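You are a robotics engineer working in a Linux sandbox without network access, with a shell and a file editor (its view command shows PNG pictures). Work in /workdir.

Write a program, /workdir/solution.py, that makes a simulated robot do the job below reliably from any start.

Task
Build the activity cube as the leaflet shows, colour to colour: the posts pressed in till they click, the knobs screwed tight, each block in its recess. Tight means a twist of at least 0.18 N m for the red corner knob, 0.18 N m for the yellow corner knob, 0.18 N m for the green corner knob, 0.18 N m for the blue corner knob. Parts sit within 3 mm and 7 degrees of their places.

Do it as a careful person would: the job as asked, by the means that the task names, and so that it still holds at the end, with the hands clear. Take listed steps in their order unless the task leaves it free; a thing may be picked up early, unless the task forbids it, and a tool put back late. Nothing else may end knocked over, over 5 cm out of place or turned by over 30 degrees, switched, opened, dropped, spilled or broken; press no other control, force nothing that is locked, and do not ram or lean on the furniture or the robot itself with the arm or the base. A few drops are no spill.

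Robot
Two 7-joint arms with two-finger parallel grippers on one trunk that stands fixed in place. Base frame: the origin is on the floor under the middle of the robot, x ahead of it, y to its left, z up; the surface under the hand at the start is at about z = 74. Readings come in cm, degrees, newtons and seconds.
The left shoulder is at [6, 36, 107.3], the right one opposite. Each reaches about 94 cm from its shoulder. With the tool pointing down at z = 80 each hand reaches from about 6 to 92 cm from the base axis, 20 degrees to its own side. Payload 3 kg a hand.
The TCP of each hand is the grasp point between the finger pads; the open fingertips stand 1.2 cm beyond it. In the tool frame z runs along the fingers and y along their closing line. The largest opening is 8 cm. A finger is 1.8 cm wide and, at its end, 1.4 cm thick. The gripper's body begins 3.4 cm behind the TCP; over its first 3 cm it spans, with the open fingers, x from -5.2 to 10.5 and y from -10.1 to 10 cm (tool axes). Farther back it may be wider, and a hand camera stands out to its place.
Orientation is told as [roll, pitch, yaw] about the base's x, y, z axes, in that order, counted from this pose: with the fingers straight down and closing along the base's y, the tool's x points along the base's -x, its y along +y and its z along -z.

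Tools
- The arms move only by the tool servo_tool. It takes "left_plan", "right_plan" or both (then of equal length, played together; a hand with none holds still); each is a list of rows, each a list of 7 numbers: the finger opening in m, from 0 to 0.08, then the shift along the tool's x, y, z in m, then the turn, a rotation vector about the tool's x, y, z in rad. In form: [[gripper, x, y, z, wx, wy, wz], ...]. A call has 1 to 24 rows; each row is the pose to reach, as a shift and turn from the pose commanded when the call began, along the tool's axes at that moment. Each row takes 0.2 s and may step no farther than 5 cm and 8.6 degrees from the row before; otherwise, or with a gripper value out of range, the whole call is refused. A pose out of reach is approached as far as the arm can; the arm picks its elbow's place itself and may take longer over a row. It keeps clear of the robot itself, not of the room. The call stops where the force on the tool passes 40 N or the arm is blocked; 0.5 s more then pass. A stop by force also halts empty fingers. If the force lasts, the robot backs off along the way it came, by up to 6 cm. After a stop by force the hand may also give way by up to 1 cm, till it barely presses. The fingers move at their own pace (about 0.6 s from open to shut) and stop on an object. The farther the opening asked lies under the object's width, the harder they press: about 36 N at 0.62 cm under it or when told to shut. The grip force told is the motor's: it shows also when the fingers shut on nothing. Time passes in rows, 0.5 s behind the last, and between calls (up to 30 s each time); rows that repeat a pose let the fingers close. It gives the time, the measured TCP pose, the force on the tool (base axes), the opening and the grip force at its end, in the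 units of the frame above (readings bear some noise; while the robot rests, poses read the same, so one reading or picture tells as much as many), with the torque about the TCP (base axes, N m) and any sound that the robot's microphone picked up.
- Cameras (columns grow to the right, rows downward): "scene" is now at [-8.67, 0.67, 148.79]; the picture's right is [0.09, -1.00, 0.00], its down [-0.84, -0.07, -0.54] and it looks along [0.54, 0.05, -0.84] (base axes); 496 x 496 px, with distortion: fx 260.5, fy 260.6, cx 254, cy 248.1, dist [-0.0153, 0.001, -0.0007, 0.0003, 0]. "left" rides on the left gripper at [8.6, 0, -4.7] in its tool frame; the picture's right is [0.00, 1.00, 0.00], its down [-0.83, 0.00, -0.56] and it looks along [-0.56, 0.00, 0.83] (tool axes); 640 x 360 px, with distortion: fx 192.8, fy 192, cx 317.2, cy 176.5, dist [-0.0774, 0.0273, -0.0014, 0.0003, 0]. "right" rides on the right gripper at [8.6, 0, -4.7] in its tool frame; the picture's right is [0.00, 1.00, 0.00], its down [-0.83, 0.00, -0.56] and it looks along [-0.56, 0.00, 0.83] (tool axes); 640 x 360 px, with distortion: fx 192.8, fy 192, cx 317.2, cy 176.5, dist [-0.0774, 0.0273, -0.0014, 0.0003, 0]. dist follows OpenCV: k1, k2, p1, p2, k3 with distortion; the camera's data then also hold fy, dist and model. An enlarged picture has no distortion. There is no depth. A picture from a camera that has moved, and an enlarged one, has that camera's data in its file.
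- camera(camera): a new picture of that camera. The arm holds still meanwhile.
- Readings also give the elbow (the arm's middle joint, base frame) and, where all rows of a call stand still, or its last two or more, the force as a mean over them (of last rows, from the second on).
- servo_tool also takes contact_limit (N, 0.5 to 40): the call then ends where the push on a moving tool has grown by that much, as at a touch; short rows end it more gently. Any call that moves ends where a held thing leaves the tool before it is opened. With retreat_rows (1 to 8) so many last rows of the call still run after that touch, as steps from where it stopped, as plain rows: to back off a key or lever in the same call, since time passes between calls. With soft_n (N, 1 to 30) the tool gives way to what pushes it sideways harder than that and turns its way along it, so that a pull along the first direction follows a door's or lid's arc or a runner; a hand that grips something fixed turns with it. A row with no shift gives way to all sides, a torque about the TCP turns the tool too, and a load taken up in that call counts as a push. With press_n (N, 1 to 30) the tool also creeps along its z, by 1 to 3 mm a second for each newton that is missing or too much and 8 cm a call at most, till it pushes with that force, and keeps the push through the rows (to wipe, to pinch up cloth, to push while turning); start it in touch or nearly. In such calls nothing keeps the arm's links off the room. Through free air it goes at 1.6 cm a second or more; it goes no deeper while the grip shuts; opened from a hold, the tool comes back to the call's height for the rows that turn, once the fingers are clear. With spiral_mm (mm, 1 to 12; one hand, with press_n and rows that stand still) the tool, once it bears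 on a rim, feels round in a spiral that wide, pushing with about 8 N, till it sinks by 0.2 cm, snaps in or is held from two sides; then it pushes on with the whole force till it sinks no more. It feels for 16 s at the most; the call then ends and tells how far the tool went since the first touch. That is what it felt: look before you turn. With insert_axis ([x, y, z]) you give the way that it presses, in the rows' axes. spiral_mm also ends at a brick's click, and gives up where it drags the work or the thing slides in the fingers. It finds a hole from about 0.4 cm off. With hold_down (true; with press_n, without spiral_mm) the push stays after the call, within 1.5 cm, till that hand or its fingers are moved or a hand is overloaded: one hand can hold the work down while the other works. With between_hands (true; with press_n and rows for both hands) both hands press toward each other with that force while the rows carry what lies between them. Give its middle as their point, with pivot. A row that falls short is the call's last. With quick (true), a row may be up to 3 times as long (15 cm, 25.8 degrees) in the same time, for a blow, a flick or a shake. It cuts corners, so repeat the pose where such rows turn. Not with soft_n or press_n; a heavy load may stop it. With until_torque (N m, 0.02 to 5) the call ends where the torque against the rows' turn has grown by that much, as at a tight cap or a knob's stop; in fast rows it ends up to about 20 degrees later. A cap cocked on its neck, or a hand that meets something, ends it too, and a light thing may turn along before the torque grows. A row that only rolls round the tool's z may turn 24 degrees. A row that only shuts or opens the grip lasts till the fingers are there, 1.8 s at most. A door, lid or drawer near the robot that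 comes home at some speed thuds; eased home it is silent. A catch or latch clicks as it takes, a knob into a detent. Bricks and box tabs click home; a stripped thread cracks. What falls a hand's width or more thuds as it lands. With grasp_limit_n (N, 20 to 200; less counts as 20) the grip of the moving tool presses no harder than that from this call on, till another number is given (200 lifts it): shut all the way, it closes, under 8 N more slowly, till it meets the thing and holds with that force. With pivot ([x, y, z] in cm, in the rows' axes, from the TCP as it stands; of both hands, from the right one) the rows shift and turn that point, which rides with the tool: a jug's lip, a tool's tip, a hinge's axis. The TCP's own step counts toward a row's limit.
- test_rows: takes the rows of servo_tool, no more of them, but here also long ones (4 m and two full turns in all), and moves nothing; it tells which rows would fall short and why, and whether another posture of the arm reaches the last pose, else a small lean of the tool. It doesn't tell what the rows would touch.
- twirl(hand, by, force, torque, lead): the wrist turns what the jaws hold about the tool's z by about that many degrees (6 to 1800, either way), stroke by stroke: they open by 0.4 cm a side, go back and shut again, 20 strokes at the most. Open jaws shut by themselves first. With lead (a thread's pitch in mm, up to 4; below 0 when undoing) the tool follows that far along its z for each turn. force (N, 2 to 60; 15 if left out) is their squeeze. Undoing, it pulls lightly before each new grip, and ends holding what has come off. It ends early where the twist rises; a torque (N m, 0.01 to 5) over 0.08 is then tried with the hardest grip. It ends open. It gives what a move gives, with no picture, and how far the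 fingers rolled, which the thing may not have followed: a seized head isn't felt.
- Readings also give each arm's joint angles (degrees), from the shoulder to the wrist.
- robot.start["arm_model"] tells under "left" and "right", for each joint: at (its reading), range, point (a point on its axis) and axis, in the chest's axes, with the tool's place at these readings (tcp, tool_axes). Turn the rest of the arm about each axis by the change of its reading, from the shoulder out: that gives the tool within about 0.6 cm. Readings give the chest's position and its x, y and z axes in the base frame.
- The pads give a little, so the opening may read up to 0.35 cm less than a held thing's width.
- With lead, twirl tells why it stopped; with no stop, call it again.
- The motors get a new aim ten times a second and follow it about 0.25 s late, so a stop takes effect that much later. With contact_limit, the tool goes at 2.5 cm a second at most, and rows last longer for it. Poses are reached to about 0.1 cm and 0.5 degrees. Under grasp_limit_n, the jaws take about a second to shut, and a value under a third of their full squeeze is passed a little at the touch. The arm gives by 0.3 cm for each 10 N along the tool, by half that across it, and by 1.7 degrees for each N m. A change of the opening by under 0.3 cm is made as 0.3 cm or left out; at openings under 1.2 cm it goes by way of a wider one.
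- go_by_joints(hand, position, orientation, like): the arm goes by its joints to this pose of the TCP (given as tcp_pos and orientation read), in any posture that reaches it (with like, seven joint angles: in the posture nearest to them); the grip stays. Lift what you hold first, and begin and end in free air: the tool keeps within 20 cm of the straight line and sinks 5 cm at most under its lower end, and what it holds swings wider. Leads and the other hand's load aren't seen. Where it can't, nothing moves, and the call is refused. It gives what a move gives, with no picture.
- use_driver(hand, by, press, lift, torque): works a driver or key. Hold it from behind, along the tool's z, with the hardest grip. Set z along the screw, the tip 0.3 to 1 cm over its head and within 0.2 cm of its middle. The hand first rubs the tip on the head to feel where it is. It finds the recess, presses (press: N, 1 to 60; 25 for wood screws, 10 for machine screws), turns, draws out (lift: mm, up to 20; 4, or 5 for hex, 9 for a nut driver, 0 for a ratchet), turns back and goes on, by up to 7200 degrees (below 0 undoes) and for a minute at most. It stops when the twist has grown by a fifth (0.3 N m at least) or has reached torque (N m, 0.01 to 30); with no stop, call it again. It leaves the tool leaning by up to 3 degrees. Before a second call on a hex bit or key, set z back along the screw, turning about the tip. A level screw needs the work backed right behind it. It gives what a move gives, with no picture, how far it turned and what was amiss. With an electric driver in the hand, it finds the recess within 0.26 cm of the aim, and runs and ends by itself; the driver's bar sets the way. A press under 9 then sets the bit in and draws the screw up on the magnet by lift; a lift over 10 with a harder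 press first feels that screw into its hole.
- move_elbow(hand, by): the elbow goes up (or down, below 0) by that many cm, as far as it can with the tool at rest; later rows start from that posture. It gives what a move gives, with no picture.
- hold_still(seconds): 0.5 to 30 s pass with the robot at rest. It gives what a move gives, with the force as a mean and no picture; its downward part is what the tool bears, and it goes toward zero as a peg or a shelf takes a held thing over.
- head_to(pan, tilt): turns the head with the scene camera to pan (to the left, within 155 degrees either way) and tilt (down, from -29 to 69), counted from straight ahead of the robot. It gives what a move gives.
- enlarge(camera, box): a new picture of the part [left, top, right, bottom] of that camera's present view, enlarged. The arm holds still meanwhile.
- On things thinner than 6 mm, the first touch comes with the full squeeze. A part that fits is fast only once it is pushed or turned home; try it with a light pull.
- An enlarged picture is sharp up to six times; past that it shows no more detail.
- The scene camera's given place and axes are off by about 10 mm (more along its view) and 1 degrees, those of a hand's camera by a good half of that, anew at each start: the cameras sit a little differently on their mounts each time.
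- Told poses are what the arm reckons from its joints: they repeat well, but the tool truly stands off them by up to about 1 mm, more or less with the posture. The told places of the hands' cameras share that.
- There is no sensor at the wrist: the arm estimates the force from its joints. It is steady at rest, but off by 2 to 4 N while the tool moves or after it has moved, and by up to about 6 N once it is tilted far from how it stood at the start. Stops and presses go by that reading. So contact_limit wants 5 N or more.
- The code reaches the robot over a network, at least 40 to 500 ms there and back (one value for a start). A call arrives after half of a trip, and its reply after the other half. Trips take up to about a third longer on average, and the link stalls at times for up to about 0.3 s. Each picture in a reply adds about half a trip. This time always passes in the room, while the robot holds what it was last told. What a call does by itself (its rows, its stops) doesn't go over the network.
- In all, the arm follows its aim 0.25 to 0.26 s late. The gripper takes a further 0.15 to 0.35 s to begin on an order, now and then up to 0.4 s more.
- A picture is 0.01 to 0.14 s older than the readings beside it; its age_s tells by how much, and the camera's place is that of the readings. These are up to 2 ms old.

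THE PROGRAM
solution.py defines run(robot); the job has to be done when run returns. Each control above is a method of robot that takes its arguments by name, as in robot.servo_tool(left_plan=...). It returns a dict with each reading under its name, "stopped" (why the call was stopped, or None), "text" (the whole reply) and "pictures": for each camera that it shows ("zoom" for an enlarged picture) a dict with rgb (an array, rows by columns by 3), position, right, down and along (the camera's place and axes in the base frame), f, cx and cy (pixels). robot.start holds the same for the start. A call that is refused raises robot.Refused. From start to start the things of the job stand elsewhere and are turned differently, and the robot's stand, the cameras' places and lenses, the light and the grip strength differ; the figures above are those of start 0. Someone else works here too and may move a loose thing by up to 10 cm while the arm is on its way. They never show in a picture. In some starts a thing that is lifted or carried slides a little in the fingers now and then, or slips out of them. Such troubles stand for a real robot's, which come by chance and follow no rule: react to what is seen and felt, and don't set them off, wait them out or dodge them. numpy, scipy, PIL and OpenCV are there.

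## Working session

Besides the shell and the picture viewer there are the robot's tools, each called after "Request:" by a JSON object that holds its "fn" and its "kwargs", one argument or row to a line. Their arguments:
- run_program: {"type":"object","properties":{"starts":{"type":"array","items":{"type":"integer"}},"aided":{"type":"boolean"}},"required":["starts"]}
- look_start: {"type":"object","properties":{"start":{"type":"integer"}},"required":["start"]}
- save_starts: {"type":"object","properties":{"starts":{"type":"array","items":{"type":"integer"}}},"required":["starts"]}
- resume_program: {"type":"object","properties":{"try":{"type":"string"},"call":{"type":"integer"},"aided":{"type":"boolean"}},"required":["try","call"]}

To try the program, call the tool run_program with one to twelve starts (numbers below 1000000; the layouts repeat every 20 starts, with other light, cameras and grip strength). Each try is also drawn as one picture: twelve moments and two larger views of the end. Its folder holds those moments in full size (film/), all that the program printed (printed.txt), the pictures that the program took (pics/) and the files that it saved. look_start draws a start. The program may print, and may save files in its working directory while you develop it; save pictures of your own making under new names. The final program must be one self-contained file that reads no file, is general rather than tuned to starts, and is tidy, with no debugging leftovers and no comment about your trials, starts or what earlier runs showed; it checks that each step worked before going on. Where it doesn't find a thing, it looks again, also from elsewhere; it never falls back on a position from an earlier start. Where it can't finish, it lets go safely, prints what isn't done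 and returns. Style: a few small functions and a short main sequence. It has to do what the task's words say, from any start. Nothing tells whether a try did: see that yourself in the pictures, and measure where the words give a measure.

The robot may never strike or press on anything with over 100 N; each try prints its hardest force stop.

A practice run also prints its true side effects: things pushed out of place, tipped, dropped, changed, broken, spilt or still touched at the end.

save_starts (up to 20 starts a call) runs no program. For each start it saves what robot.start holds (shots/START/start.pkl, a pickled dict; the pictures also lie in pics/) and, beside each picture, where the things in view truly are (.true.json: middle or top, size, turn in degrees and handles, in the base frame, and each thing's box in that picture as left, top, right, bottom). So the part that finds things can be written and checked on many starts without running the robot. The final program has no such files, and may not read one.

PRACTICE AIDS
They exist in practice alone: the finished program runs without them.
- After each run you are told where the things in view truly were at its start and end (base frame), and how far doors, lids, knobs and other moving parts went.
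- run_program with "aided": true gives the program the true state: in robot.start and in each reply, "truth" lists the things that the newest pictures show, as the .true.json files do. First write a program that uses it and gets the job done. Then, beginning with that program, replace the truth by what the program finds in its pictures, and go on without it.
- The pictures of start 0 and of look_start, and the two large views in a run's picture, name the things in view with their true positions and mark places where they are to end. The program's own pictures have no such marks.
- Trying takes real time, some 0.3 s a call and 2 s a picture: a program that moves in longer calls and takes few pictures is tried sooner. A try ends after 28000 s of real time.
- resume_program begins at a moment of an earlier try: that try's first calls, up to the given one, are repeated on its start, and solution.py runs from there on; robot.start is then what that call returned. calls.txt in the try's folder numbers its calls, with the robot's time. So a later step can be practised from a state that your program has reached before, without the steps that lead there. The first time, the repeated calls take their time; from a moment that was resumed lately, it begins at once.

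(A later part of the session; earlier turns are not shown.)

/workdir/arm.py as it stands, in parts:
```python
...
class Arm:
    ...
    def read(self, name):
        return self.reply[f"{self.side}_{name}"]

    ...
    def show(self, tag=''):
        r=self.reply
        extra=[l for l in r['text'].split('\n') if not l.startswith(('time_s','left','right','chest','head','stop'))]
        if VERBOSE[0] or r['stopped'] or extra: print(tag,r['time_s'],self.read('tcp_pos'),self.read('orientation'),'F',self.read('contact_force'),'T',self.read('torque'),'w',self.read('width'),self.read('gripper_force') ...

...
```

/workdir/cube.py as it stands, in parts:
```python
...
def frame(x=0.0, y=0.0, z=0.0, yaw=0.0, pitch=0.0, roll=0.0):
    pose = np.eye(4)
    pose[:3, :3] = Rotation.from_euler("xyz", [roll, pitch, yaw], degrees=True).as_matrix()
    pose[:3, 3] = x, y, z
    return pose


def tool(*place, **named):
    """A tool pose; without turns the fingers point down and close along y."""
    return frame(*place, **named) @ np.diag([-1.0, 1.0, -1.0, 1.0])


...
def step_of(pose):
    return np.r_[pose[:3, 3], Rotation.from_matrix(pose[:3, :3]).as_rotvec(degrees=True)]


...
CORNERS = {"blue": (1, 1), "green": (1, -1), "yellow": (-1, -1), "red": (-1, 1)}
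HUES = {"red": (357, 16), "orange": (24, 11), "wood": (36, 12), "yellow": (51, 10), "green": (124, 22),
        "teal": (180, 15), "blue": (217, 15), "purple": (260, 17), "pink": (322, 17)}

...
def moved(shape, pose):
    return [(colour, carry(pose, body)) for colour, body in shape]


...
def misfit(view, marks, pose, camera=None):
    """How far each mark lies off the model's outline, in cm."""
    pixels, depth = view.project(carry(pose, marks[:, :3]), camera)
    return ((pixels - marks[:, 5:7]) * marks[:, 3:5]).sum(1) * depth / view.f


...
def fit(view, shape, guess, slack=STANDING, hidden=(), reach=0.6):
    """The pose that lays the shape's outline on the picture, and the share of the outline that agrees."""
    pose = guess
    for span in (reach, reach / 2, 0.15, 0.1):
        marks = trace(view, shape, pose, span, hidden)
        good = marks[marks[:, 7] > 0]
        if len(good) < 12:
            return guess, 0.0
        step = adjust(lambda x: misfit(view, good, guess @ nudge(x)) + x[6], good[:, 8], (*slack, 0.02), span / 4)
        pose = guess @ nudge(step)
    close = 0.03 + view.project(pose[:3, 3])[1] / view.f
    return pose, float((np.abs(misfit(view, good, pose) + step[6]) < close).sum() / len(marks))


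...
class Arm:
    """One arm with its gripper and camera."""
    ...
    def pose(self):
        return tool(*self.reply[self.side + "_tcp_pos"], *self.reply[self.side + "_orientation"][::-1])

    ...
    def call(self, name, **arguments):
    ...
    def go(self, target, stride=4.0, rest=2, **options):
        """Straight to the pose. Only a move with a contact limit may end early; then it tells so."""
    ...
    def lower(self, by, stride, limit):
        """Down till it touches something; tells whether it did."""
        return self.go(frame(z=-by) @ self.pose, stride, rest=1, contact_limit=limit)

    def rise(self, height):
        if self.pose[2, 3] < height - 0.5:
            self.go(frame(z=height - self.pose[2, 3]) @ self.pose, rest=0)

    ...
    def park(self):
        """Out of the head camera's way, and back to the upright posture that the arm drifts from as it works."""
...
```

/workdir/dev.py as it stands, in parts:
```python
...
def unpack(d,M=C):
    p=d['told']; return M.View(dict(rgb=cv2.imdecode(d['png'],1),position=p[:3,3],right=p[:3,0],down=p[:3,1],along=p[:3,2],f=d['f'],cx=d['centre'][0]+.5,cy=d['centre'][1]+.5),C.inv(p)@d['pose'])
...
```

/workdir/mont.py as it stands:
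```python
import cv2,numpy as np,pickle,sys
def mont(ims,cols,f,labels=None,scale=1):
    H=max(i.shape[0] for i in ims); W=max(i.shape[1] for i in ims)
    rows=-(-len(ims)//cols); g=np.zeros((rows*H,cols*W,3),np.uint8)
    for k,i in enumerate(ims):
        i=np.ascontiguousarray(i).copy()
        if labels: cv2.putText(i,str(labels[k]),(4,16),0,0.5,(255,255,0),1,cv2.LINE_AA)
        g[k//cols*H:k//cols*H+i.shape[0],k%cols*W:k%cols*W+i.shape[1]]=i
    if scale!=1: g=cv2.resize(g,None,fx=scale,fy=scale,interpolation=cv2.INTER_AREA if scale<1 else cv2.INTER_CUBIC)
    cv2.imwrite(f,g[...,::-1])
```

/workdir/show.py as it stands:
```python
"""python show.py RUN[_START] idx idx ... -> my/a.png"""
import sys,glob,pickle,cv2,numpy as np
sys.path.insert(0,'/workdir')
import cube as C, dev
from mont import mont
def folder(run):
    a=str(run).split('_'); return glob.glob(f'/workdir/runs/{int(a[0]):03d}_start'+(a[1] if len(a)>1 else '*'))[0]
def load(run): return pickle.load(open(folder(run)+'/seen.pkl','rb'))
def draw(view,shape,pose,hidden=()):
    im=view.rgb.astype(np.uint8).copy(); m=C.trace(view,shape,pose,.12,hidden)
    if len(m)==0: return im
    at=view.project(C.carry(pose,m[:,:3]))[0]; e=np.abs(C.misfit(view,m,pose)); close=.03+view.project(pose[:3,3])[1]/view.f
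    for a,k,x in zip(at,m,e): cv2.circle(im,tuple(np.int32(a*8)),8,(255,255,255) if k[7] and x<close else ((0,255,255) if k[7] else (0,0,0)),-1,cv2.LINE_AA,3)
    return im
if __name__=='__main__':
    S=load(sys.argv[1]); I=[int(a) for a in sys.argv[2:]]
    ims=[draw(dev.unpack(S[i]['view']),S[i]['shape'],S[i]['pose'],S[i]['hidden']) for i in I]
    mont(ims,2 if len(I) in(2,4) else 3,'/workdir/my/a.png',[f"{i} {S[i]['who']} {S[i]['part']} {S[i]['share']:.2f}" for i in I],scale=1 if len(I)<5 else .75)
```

```bash
cd /workdir; python - <<'E'
s=open('cube.py').read()
def rep(a,b,n=1):
    global s
    assert s.count(a)>=1,a
    s=s.replace(a,b)
rep('''HUES = {"red": (357, 16), "orange": (24, 11), "wood": (36, 12), "yellow": (51, 10), "green": (124, 22),
        "teal": (180, 15), "blue": (217, 15), "purple": (260, 17), "pink": (322, 17)}''','''HUES = {"red": (2, 16), "orange": (24, 11), "wood": (36, 12), "yellow": (50, 10), "green": (118, 22),
        "teal": (176, 15), "blue": (218, 15), "purple": (263, 17), "pink": (334, 17)}''')
rep("float((np.abs(misfit(view, good, pose) + step[6]) < close).sum() / len(marks))","float(good[np.abs(misfit(view, good, pose) + step[6]) < close, 8].sum() / marks[:, 8].sum())")
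open('cube.py','w').write(s)
E
cat > my/ih.py <<'E'
import sys; sys.path.insert(0,'/workdir')
import show,dev,numpy as np,cube as C
P={p.name:p for p in C.PARTS}
for run,idx in (('20_3',[23,25,27]),('20_0',[132,168,182]),('20_4',[196,220,160]),('20_6',[140,218])):
    S=show.load(run)
    for i in idx:
        e=S[i]; p=P[e['part']]; v=dev.unpack(e['view'])
        held=C.inv(p.grasp)
        for z in (0,.5,1,1.5):
            g=e['guess']@C.frame(z=z)
            pose,share=C.fit(v,C.moved(p.shape,held),g,(.05,.1,.4,.3,2,p.swivel),e['hidden'],.5)
            d=C.inv(e['guess'])@pose
            print(run,i,p.name,z,C.step_of(d),round(share,2))
E
python my/ih.py
```

```text
20_3 23 blue post 0 [ 0.01 -0.05  0.78 -0.03  1.63 -0.09] 0.59
20_3 23 blue post 0.5 [ 0.01 -0.05  1.1  -0.05  0.54 -0.08] 0.7
20_3 23 blue post 1 [ 0.01 -0.05  1.31 -0.04 -0.14 -0.06] 0.94
20_3 23 blue post 1.5 [ 0.   -0.05  1.31 -0.04 -0.13 -0.06] 0.94
20_3 25 blue post 0 [ 0.02 -0.05  0.82  0.06  2.38 -0.06] 0.64
20_3 25 blue post 0.5 [ 0.01 -0.05  1.02  0.05  1.75 -0.06] 0.7
20_3 25 blue post 1 [ 0.01 -0.05  1.3   0.07  0.89 -0.07] 0.95
20_3 25 blue post 1.5 [ 0.   -0.05  1.3   0.07  0.9  -0.07] 0.95
20_3 27 blue post 0 [ 0.01 -0.08  0.06  0.56  5.67 -0.1 ] 0.55
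20_3 27 blue post 0.5 [ 0.   -0.09  1.26  1.04  2.    0.04] 0.9
20_3 27 blue post 1 [ 0.02 -0.06  1.26  1.22  1.78 -0.13] 0.95
20_3 27 blue post 1.5 [ 0.01 -0.07  1.27  1.2   1.84 -0.13] 0.94
20_0 132 blue knob 0 [ 0.01  0.03  0.47 -0.03 -1.13 -0.06] 0.92
20_0 132 blue knob 0.5 [ 0.    0.03  0.48 -0.03 -1.22 -0.06] 0.9
20_0 132 blue knob 1 [ 0.    0.03  0.48 -0.03 -1.34 -0.06] 0.9
20_0 132 blue knob 1.5 [-0.    0.03  0.49 -0.03 -1.45 -0.05] 0.9
20_0 168 yellow knob 0 [ 0.01  0.02  0.31 -0.02 -1.22 -0.02] 0.83
20_0 168 yellow knob 0.5 [ 0.    0.02  0.32 -0.02 -1.34 -0.03] 0.82
20_0 168 yellow knob 1 [ 0.    0.02  0.32 -0.02 -1.36 -0.02] 0.82
20_0 168 yellow knob 1.5 [-0.01  0.04  0.34  0.   -0.43 -0.02] 0.68
20_0 182 red knob 0 [-0.    0.03  0.36 -0.03 -1.24 -0.05] 0.91
20_0 182 red knob 0.5 [-0.    0.03  0.37 -0.03 -1.31 -0.05] 0.92
20_0 182 red knob 1 [-0.01  0.03  0.37 -0.03 -1.38 -0.05] 0.92
20_0 182 red knob 1.5 [-0.01  0.03  0.38 -0.02 -1.48 -0.06] 0.94
20_4 196 yellow block 0 [ 0.    0.02  0.26 -0.03 -0.38  0.02] 0.98
20_4 196 yellow block 0.5 [-0.    0.02  0.27 -0.03 -0.48  0.02] 0.98
20_4 196 yellow block 1 [-0.01  0.02  0.27 -0.03 -0.59  0.02] 0.98
20_4 196 yellow block 1.5 [ 0.    0.03  1.5  -0.01 -0.03  0.  ] 0.17
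20_4 220 blue block 0 [ 0.    0.02  0.65 -0.01  1.02  0.06] 0.96
20_4 220 blue block 0.5 [-0.    0.02  0.66 -0.01  0.81  0.06] 0.96
20_4 220 blue block 1 [-0.01  0.02  0.67 -0.02  0.62  0.06] 0.97
20_4 220 blue block 1.5 [-0.01  0.02  0.68 -0.01  0.43  0.06] 0.97
20_4 160 yellow knob 0 [ 0.01  0.04  0.31 -0.02 -1.72 -0.03] 0.93
20_4 160 yellow knob 0.5 [ 0.01  0.04  0.31 -0.03 -1.75 -0.03] 0.93
20_4 160 yellow knob 1 [ 0.    0.04  0.31 -0.03 -1.82 -0.03] 0.93
20_4 160 yellow knob 1.5 [ 0.    0.04  0.31 -0.03 -1.56 -0.02] 0.94
20_6 140 blue knob 0 [ 0.01 -0.05  0.09 -0.02 -3.23  0.  ] 0.97
20_6 140 blue knob 0.5 [ 0.   -0.05  0.09 -0.02 -3.32  0.01] 0.94
20_6 140 blue knob 1 [-0.   -0.05  0.1  -0.02 -3.43  0.  ] 0.97
20_6 140 blue knob 1.5 [ 0.   0.   1.5 -0.  -0.   0. ] 0.0
20_6 218 green block 0 [-0.07 -0.15  0.21  0.04  1.3  -0.  ] 0.82
20_6 218 green block 0.5 [-0.07 -0.15  0.21  0.04  1.27  0.  ] 0.82
20_6 218 green block 1 [-0.03 -0.18  0.84 -0.01 -0.19 -0.07] 0.17
20_6 218 green block 1.5 [-0.02 -0.12  1.53 -0.01 -0.42 -0.05] 0.09
```

```bash
cd /workdir; cat > solution.py <<'E'
import sys; sys.path.insert(0,'/workdir')
import numpy as np, cube as C
from cube import *
def run(robot):
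    L,R=Arm(robot,'left'),Arm(robot,'right')
    L.park(); R.park()
    def test(arm,target):
        s=step_of(inv(arm.pose)@target)
        r=robot.test_rows(**{arm.side+'_plan':[[0.04,*(s[:3]/100),*np.radians(s[3:])]]})
        return {k:v for k,v in r.items() if k!='pictures'}
    L.go(tool(33,25,90,-60))
    for yaw in (-62,-2,-122,-182,58):
        print(yaw,test(L,tool(33,25,77,yaw)))
    for x in (28,30,32,34,36,38):
        print(x,[ (yaw,test(L,tool(x,25,76,yaw))['text'][-150:]) for yaw in (0,-90,-180)][:3] if x==32 else [(yaw,'short' in test(L,tool(x,25,76,yaw))['text']) for yaw in (0,-45,-90,-135,-180)])
    L.park()
    R.opening=4.5
    R.go(tool(40.7,-28.3,90,0))
    R.go(tool(40.7,-28.3,84,0))
    print(R.lower(3.5,0.1,6),R.pose[:3,3],R.reply['right_contact_force'])
    robot.camera(camera='right')
    R.rise(95)
E
```

```text
(no output)
```

Request:
{"fn": "run_program", "kwargs": {
  "starts": [0],
  "aided": true
}}

```text
start 0: the program ran to its end; ended at 29 s after 46 calls; force stops 0; side effects: none; picture: runs/021_start0/film.png
truly, at the start (base frame, cm): cube base middle [44.6, 6.8, 75.0], turned -90.0 degrees; orange sun panel middle [46.9, -17.8, 78.6], turned -90.0 degrees; purple star panel middle [34.5, -17.8, 78.6], turned -90.0 degrees; teal raindrop panel middle [53.1, -17.8, 78.6], turned -90.0 degrees; pink heart panel middle [40.7, -17.8, 78.6], turned -90.0 degrees; cube lid middle [47.2, 33.3, 76.4], turned -92.0 degrees; red round block middle [33.2, 30.8, 75.9], turned -92.0 degrees; blue square block middle [33.5, 42.4, 75.9], turned -92.0 degrees; green triangle block middle [33.1, 37.1, 75.9], turned -62.0 degrees; yellow hexagon block middle [33.0, 25.0, 75.9], turned -92.0 degrees; red corner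 post middle [40.7, -28.3, 80.4], turned -90.0 degrees; red corner knob middle [46.9, -34.1, 75.4], turned -135.0 degrees; yellow corner post middle [53.1, -28.3, 80.4], turned -90.0 degrees; yellow corner knob middle [34.5, -34.1, 75.4], turned -135.0 degrees; green corner post middle [34.5, -28.3, 80.4], turned -90.0 degrees; green corner knob middle [53.1, -34.1, 75.4], turned -135.0 degrees
truly, at the end (base frame, cm): cube base middle [44.6, 6.8, 75.0], turned -90.0 degrees; orange sun panel middle [46.9, -17.8, 78.6], turned -90.0 degrees; purple star panel middle [34.5, -17.8, 78.6], turned -90.0 degrees; teal raindrop panel middle [53.1, -17.8, 78.6], turned -90.0 degrees; pink heart panel middle [40.7, -17.8, 78.6], turned -90.0 degrees; cube lid middle [47.2, 33.3, 76.4], turned -92.0 degrees; red round block middle [33.2, 30.8, 75.9], turned -92.0 degrees; blue square block middle [33.5, 42.4, 75.9], turned -92.0 degrees; green triangle block middle [33.1, 37.1, 75.9], turned -62.0 degrees; yellow hexagon block middle [33.0, 25.0, 75.9], turned -92.0 degrees; red corner post middle [40.7, -28.3, 80.4], turned -90.0 degrees; red corner knob middle [46.9, -34.1, 75.4], turned -135.0 degrees; yellow corner post middle [53.1, -28.3, 80.4], turned -90.0 degrees; yellow corner knob middle [34.5, -34.1, 75.4], turned -135.0 degrees; green corner post middle [34.5, -28.3, 80.4], turned -90.0 degrees; green corner knob middle [53.1, -34.1, 75.4], turned -135.0 degrees
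12.2, 0.6, 8.4], 'yaw': -90.0, 'tilt': 0, 'foot_top_z': [74.4, 82.8]}, {'name': 'cube lid', 'centre': [47.2, 33.3, 76.4], 'size': [17.6, 17.6, 4.0], 'yaw': -92.0, 'tilt': 0, 'foot_top_z': [74.4, 78.4]}, {'name': 'red round block', 'centre': [33.2, 30.8, 75.9], 'size': [2.9, 2.9, 3.0], 'yaw': -92.0, 'tilt': 0, 'foot_top_z': [74.4, 77.4]}, {'name': 'blue square block', 'centre': [33.5, 42.4, 75.9], 'size': [2.7, 2.7, 3.0], 'yaw': -92.0, 'tilt': 0, 'foot_top_z': [74.4, 77.4]}, {'name': 'green triangle block', 'centre': [33.1, 37.1, 75.9], 'size': [3.2, 3.6, 3.0], 'yaw': -62.0, 'tilt': 0, 'foot_top_z': [74.4, 77.4]}, {'name': 'yellow hexagon block', 'centre': [33.0, 25.0, 75.9], 'size': [2.9, 3.3, 3.0], 'yaw': -92.0, 'tilt': 0, 'foot_top_z': [74.4, 77.4]}, {'name': 'red corner post', 'centre': [40.7, -28.3, 80.4], 'size': [2.2, 2.2, 12.1], 'yaw': -90.0, 'tilt': 0, 'foot_top_z': [74.4, 86.5]}, {'name': 'red corner knob', 'centre': [46.9, -34.1, 75.4], 'size': [2.7, 2.7, 2.0], 'yaw': -135.0, 'tilt': 0, 'foot_top_z': [74.4, 76.4]}, {'name': 'yellow corner post', 'centre': [53.1, -28.3, 80.4], 'size': [2.2, 2.2, 12.1], 'yaw': -90.0, 'tilt': 0, 'foot_top_z': [74.4, 86.5]}, {'name': 'yellow corner knob', 'centre': [34.5, -34.1, 75.4], 'size': [2.7, 2.7, 2.0], 'yaw': -135.0, 'tilt': 0, 'foot_top_z': [74.4, 76.4]}, {'name': 'green corner post', 'centre': [34.5, -28.3, 80.4], 'size': [2.2, 2.2, 12.1], 'yaw': -90.0, 'tilt': 0, 'foot_top_z': [74.4, 86.5]}, {'name': 'green corner knob', 'centre': [53.1, -34.1, 75.4], 'size': [2.7, 2.7, 2.0], 'yaw': -135.0, 'tilt': 0, 'foot_top_z': [74.4, 76.4]}]}
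28 [(0, True), (-45, True), (-90, True), (-135, True), (-180, True)]
30 [(0, True), (-45, True), (-90, True), (-135, True), (-180, True)]
32 [(0, "uld fall short: row 1 (row 1: the arm would meet the robot's body; short by 5.4 cm and 23.0 degrees; another posture of the arm reaches the last pose)"), (-90, 'll short: row 1 (row 1: joint 4 at its end (1 is at the shoulder); short by 5.4 cm and 11.0 degrees; another posture of the arm reaches the last pose)'), (-180, "uld fall short: row 1 (row 1: the arm would meet the robot's body; short by 5.3 cm and 45.0 degrees; another posture of the arm reaches the last pose)")]
34 [(0, False), (-45, False), (-90, False), (-135, False), (-180, False)]
36 [(0, False), (-45, False), (-90, False), (-135, False), (-180, False)]
38 [(0, False), (-45, False), (-90, False), (-135, False), (-180, False)]
True [ 40.73 -28.29  83.11] [-1.3, 0.4, -0.2]
```

```bash
cd /workdir; echo "import sys; sys.path.insert(0,'/workdir')
from dev import run" > solution.py; head -5 runs/021_start0/printed.txt | sed "s/, 'truth'.*//" | cut -c1-900
```

```text
-62 {'stopped': None, 'text': 'left hand would fall short: row 1 (row 1: joint 4 at its end (1 is at the shoulder); short by 4.1 cm and 1.0 degrees; another posture of the arm reaches the last pose)', 'left hand would fall short': 'row 1 (row 1: joint 4 at its end (1 is at the shoulder); short by 4.1 cm and 1.0 degrees; another posture of the arm reaches the last pose)'
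-2 {'stopped': None, 'text': 'left hand would fall short: row 1 (row 1: joint 4 at its end (1 is at the shoulder); short by 4.1 cm and 18.0 degrees; another posture of the arm reaches the last pose)', 'left hand would fall short': 'row 1 (row 1: joint 4 at its end (1 is at the shoulder); short by 4.1 cm and 18.0 degrees; another posture of the arm reaches the last pose)'
-122 {'stopped': None, 'text': 'left hand would fall short: row 1 (row 1: joint 4 at its end (1 is at the shoulder); short by 4.0 cm and 18.0 degrees; another posture of the arm reaches the last pose)', 'left hand would fall short': 'row 1 (row 1: joint 4 at its end (1 is at the shoulder); short by 4.0 cm and 18.0 degrees; another posture of the arm reaches the last pose)'
-182 {'stopped': None, 'text': "left hand would fall short: row 1 (row 1: the arm would meet the robot's body; short by 3.8 cm and 36.0 degrees; another posture of the arm reaches the last pose)", 'left hand would fall short': "row 1 (row 1: the arm would meet the robot's body; short by 3.8 cm and 36.0 degrees; another posture of the arm reaches the last pose)"
58 {'stopped': None, 'text': "left hand would fall short: row 1 (row 1: the arm would meet the robot's body; short by 3.8 cm and 33.0 degrees; another posture of the arm reaches the last pose)", 'left hand would fall short': "row 1 (row 1: the arm would meet the robot's body; short by 3.8 cm and 33.0 degrees; another posture of the arm reaches the last pose)"
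```

```bash
cd /workdir; python - <<'E'
import json,numpy as np
for s in range(20):
    T=json.load(open(f'shots/{s}/pics/000_scene.true.json'))['things']
    rl=min(np.hypot(t['centre'][0]-6,t['centre'][1]-36) for t in T if t['centre'][1]>12 and 'base' not in t['name'] and 'leaf' not in t['name'])
    rr=min(np.hypot(t['centre'][0]-6,t['centre'][1]+36) for t in T if t['centre'][1]<0 and 'base' not in t['name'])
    print(s,round(rl,1),round(rr,1),end=' | ')
E
cat > solution.py <<'E'
import sys; sys.path.insert(0,'/workdir')
import numpy as np, cube as C
from cube import *
def run(robot):
    L,R=Arm(robot,'left'),Arm(robot,'right')
    L.park(); R.park()
    def test(arm,target):
        s=step_of(inv(arm.pose)@target)
        t=robot.test_rows(**{arm.side+'_plan':[[0.04,*(s[:3]/100),*np.radians(s[3:])]]})['text']
        return t[t.index('(row 1:')+8:][:48] if 'short' in t else 'ok'
    def st(a): return a.reply[a.side+'_joint angles'],a.reply[a.side+'_elbow'],a.reply[a.side+'_tcp_pos']
    for arm in (L,R):
      for by in (0,-5,-10,-15):
        arm.park()
        if by: arm.call('move_elbow',hand=arm.side,by=by)
        print(arm.side,by,'park',st(arm))
        for x,y in ((33,25),(33,42),(28,36),(24,25)):
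            arm.go(tool(x,y*arm.sign,100,-90*arm.sign)); arm.go(tool(x,y*arm.sign,92,-90*arm.sign))
            print('  ',x,y,st(arm)[0],st(arm)[1],test(arm,tool(x,y*arm.sign,75.5,-90*arm.sign)))
            arm.rise(100)
      arm.park()
      break
E
```

```text
0 27.1 28.6 | 1 37.9 38.4 | 2 37.8 39.5 | 3 44.7 46.1 | 4 41.9 41.9 | 5 41.6 43.3 | 6 41.4 42.6 | 7 44.8 46.2 | 8 44.6 46.5 | 9 48.1 49.7 | 10 45.1 46.2 | 11 48.4 49.7 | 12 34.7 35.5 | 13 44.5 46.5 | 14 41.3 42.6 | 15 41.6 43.5 | 16 45.1 46.2 | 17 44.2 46.5 | 18 41.3 42.6 | 19 41.3 42.6 | 
```

Request:
{"fn": "run_program", "kwargs": {
  "starts": [0],
  "aided": true
}}

```text
start 0: the program ran to its end; ended at 103 s after 72 calls; force stops 0; side effects: none; picture: runs/022_start0/film.png
truly, at the start (base frame, cm): cube base middle [44.6, 6.8, 75.0], turned -90.0 degrees; orange sun panel middle [46.9, -17.8, 78.6], turned -90.0 degrees; purple star panel middle [34.5, -17.8, 78.6], turned -90.0 degrees; teal raindrop panel middle [53.1, -17.8, 78.6], turned -90.0 degrees; pink heart panel middle [40.7, -17.8, 78.6], turned -90.0 degrees; cube lid middle [47.2, 33.3, 76.4], turned -92.0 degrees; red round block middle [33.2, 30.8, 75.9], turned -92.0 degrees; blue square block middle [33.5, 42.4, 75.9], turned -92.0 degrees; green triangle block middle [33.1, 37.1, 75.9], turned -62.0 degrees; yellow hexagon block middle [33.0, 25.0, 75.9], turned -92.0 degrees; red corner post middle [40.7, -28.3, 80.4], turned -90.0 degrees; red corner knob middle [46.9, -34.1, 75.4], turned -135.0 degrees; yellow corner post middle [53.1, -28.3, 80.4], turned -90.0 degrees; yellow corner knob middle [34.5, -34.1, 75.4], turned -135.0 degrees; green corner post middle [34.5, -28.3, 80.4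], turned -90.0 degrees; green corner knob middle [53.1, -34.1, 75.4], turned -135.0 degrees
truly, at the end (base frame, cm): cube base middle [44.6, 6.8, 75.0], turned -90.0 degrees; orange sun panel middle [46.9, -17.8, 78.6], turned -90.0 degrees; purple star panel middle [34.5, -17.8, 78.6], turned -90.0 degrees; teal raindrop panel middle [53.1, -17.8, 78.6], turned -90.0 degrees; pink heart panel middle [40.7, -17.8, 78.6], turned -90.0 degrees; cube lid middle [47.2, 33.3, 76.4], turned -92.0 degrees; red round block middle [33.2, 30.8, 75.9], turned -92.0 degrees; blue square block middle [33.5, 42.4, 75.9], turned -92.0 degrees; green triangle block middle [33.1, 37.1, 75.9], turned -62.0 degrees; yellow hexagon block middle [33.0, 25.0, 75.9], turned -92.0 degrees; red corner post middle [40.7, -28.3, 80.4], turned -90.0 degrees; red corner knob middle [46.9, -34.1, 75.4], turned -135.0 degrees; yellow corner post middle [53.1, -28.3, 80.4], turned -90.0 degrees; yellow corner knob middle [34.5, -34.1, 75.4], turned -135.0 degrees; green corner post middle [34.5, -28.3, 80.4], turned -90.0 degrees; green corner knob middle [53.1, -34.1, 75.4], turned -135.0 degrees
left 0 park ([1.3, -31.2, -14.7, 151.6, -8.8, 59.0, -6.7], [-3.49, 38.3, 138.5], [41.96, 44.99, 105.0])
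   33 25 [39.7, -32.6, -23.4, 173.9, -19.9, 38.1, -54.7] [-0.09, 45.29, 138.01] joint 4 at its end (1 is at the shoulder); short
   33 42 [25.0, -45.7, -50.4, 173.7, -46.1, 50.2, -71.3] [-8.51, 49.8, 133.09] the arm would meet the robot's body; short by 12
   28 36 [-55.3, -98.8, 58.2, 173.8, 59.2, 102.1, -140.0] [-6.41, 5.78, 106.69] joint 2, 4 at its end (1 is at the shoulder); sh
   24 25 [-44.2, -96.2, 51.6, 173.5, 52.1, 100.6, -129.0] [-12.4, 9.12, 109.01] joint 4 at its end (1 is at the shoulder); short
left -5 park ([38.7, -45.4, -48.2, 149.6, -34.8, 68.5, 14.9], [-4.69, 52.51, 133.41], [42.02, 45.08, 105.0])
   33 25 [66.7, -46.5, -57.1, 170.7, -50.5, 52.1, -33.4] [4.48, 56.98, 132.3] joint 4 at its end (1 is at the shoulder); short
   33 42 [37.5, -60.2, -65.1, 171.6, -60.9, 64.1, -61.2] [-9.79, 57.6, 126.0] the arm would meet the robot's body; short by 13
   28 36 [46.8, -87.2, -48.4, 173.8, -48.3, 91.4, -47.4] [-10.89, 62.99, 114.3] the arm would meet the robot's body; short by 24
   24 25 [46.8, -87.2, -48.4, 173.8, -48.3, 91.4, -47.4] [-10.89, 62.99, 114.3] the arm would meet the robot's body; short by 27
left -10 park ([50.8, -57.0, -56.2, 148.1, -45.7, 77.5, 24.2], [-3.8, 58.9, 128.41], [42.01, 45.0, 105.03])
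   33 25 [77.3, -61.8, -68.8, 168.8, -63.7, 66.3, -23.8] [7.68, 63.51, 124.91] joint 4 at its end (1 is at the shoulder); short
   33 42 [37.2, -60.0, -64.8, 171.8, -61.0, 63.7, -60.7] [-9.9, 57.38, 126.09] the arm would meet the robot's body; short by 13
   28 36 [46.0, -86.6, -47.9, 173.8, -47.6, 90.7, -48.4] [-11.29, 62.68, 114.68] the arm would meet the robot's body; short by 24
   24 25 [46.8, -87.1, -48.3, 173.7, -48.0, 91.3, -47.7] [-10.9, 62.99, 114.4] the arm would meet the robot's body; short by 27
left -15 park ([57.5, -65.8, -59.2, 147.1, -52.1, 84.8, 29.7], [-2.61, 62.7, 124.1], [42.01, 44.96, 105.0])
   33 25 [78.6, -64.7, -70.5, 168.5, -65.7, 68.8, -23.5] [8.18, 64.39, 123.3] joint 4 at its end (1 is at the shoulder); short
   33 42 [36.0, -58.7, -63.8, 172.1, -59.7, 62.2, -62.3] [-10.0, 56.7, 126.79] the arm would meet the robot's body; short by 13
   28 36 [47.1, -87.2, -48.5, 173.8, -48.5, 91.6, -47.7] [-10.81, 63.1, 114.29] the arm would meet the robot's body; short by 24
   24 25 [47.1, -87.2, -48.5, 173.8, -48.5, 91.6, -47.7] [-10.81, 63.1, 114.29] the arm would meet the robot's body; short by 27
```

```bash
cd /workdir; ls; cat solution.py | head -40; wc -l cube.py dev.py
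```

```text
__pycache__
arm.py
cal1.py
cal2.py
cube.py
dbg.py
dev.py
exp.py
lib0.py
meas.py
mont.py
my
pics
runs
shots
show.py
solution.py
start0
t1.py
t2.py
vis.py
import sys; sys.path.insert(0,'/workdir')
import numpy as np, cube as C
from cube import *
def run(robot):
    L,R=Arm(robot,'left'),Arm(robot,'right')
    L.park(); R.park()
    def test(arm,target):
        s=step_of(inv(arm.pose)@target)
        t=robot.test_rows(**{arm.side+'_plan':[[0.04,*(s[:3]/100),*np.radians(s[3:])]]})['text']
        return t[t.index('(row 1:')+8:][:48] if 'short' in t else 'ok'
    def st(a): return a.reply[a.side+'_joint angles'],a.reply[a.side+'_elbow'],a.reply[a.side+'_tcp_pos']
    for arm in (L,R):
      for by in (0,-5,-10,-15):
        arm.park()
        if by: arm.call('move_elbow',hand=arm.side,by=by)
        print(arm.side,by,'park',st(arm))
        for x,y in ((33,25),(33,42),(28,36),(24,25)):
            arm.go(tool(x,y*arm.sign,100,-90*arm.sign)); arm.go(tool(x,y*arm.sign,92,-90*arm.sign))
            print('  ',x,y,st(arm)[0],st(arm)[1],test(arm,tool(x,y*arm.sign,75.5,-90*arm.sign)))
            arm.rise(100)
      arm.park()
      break
  802 cube.py
   81 dev.py
  883 total
```

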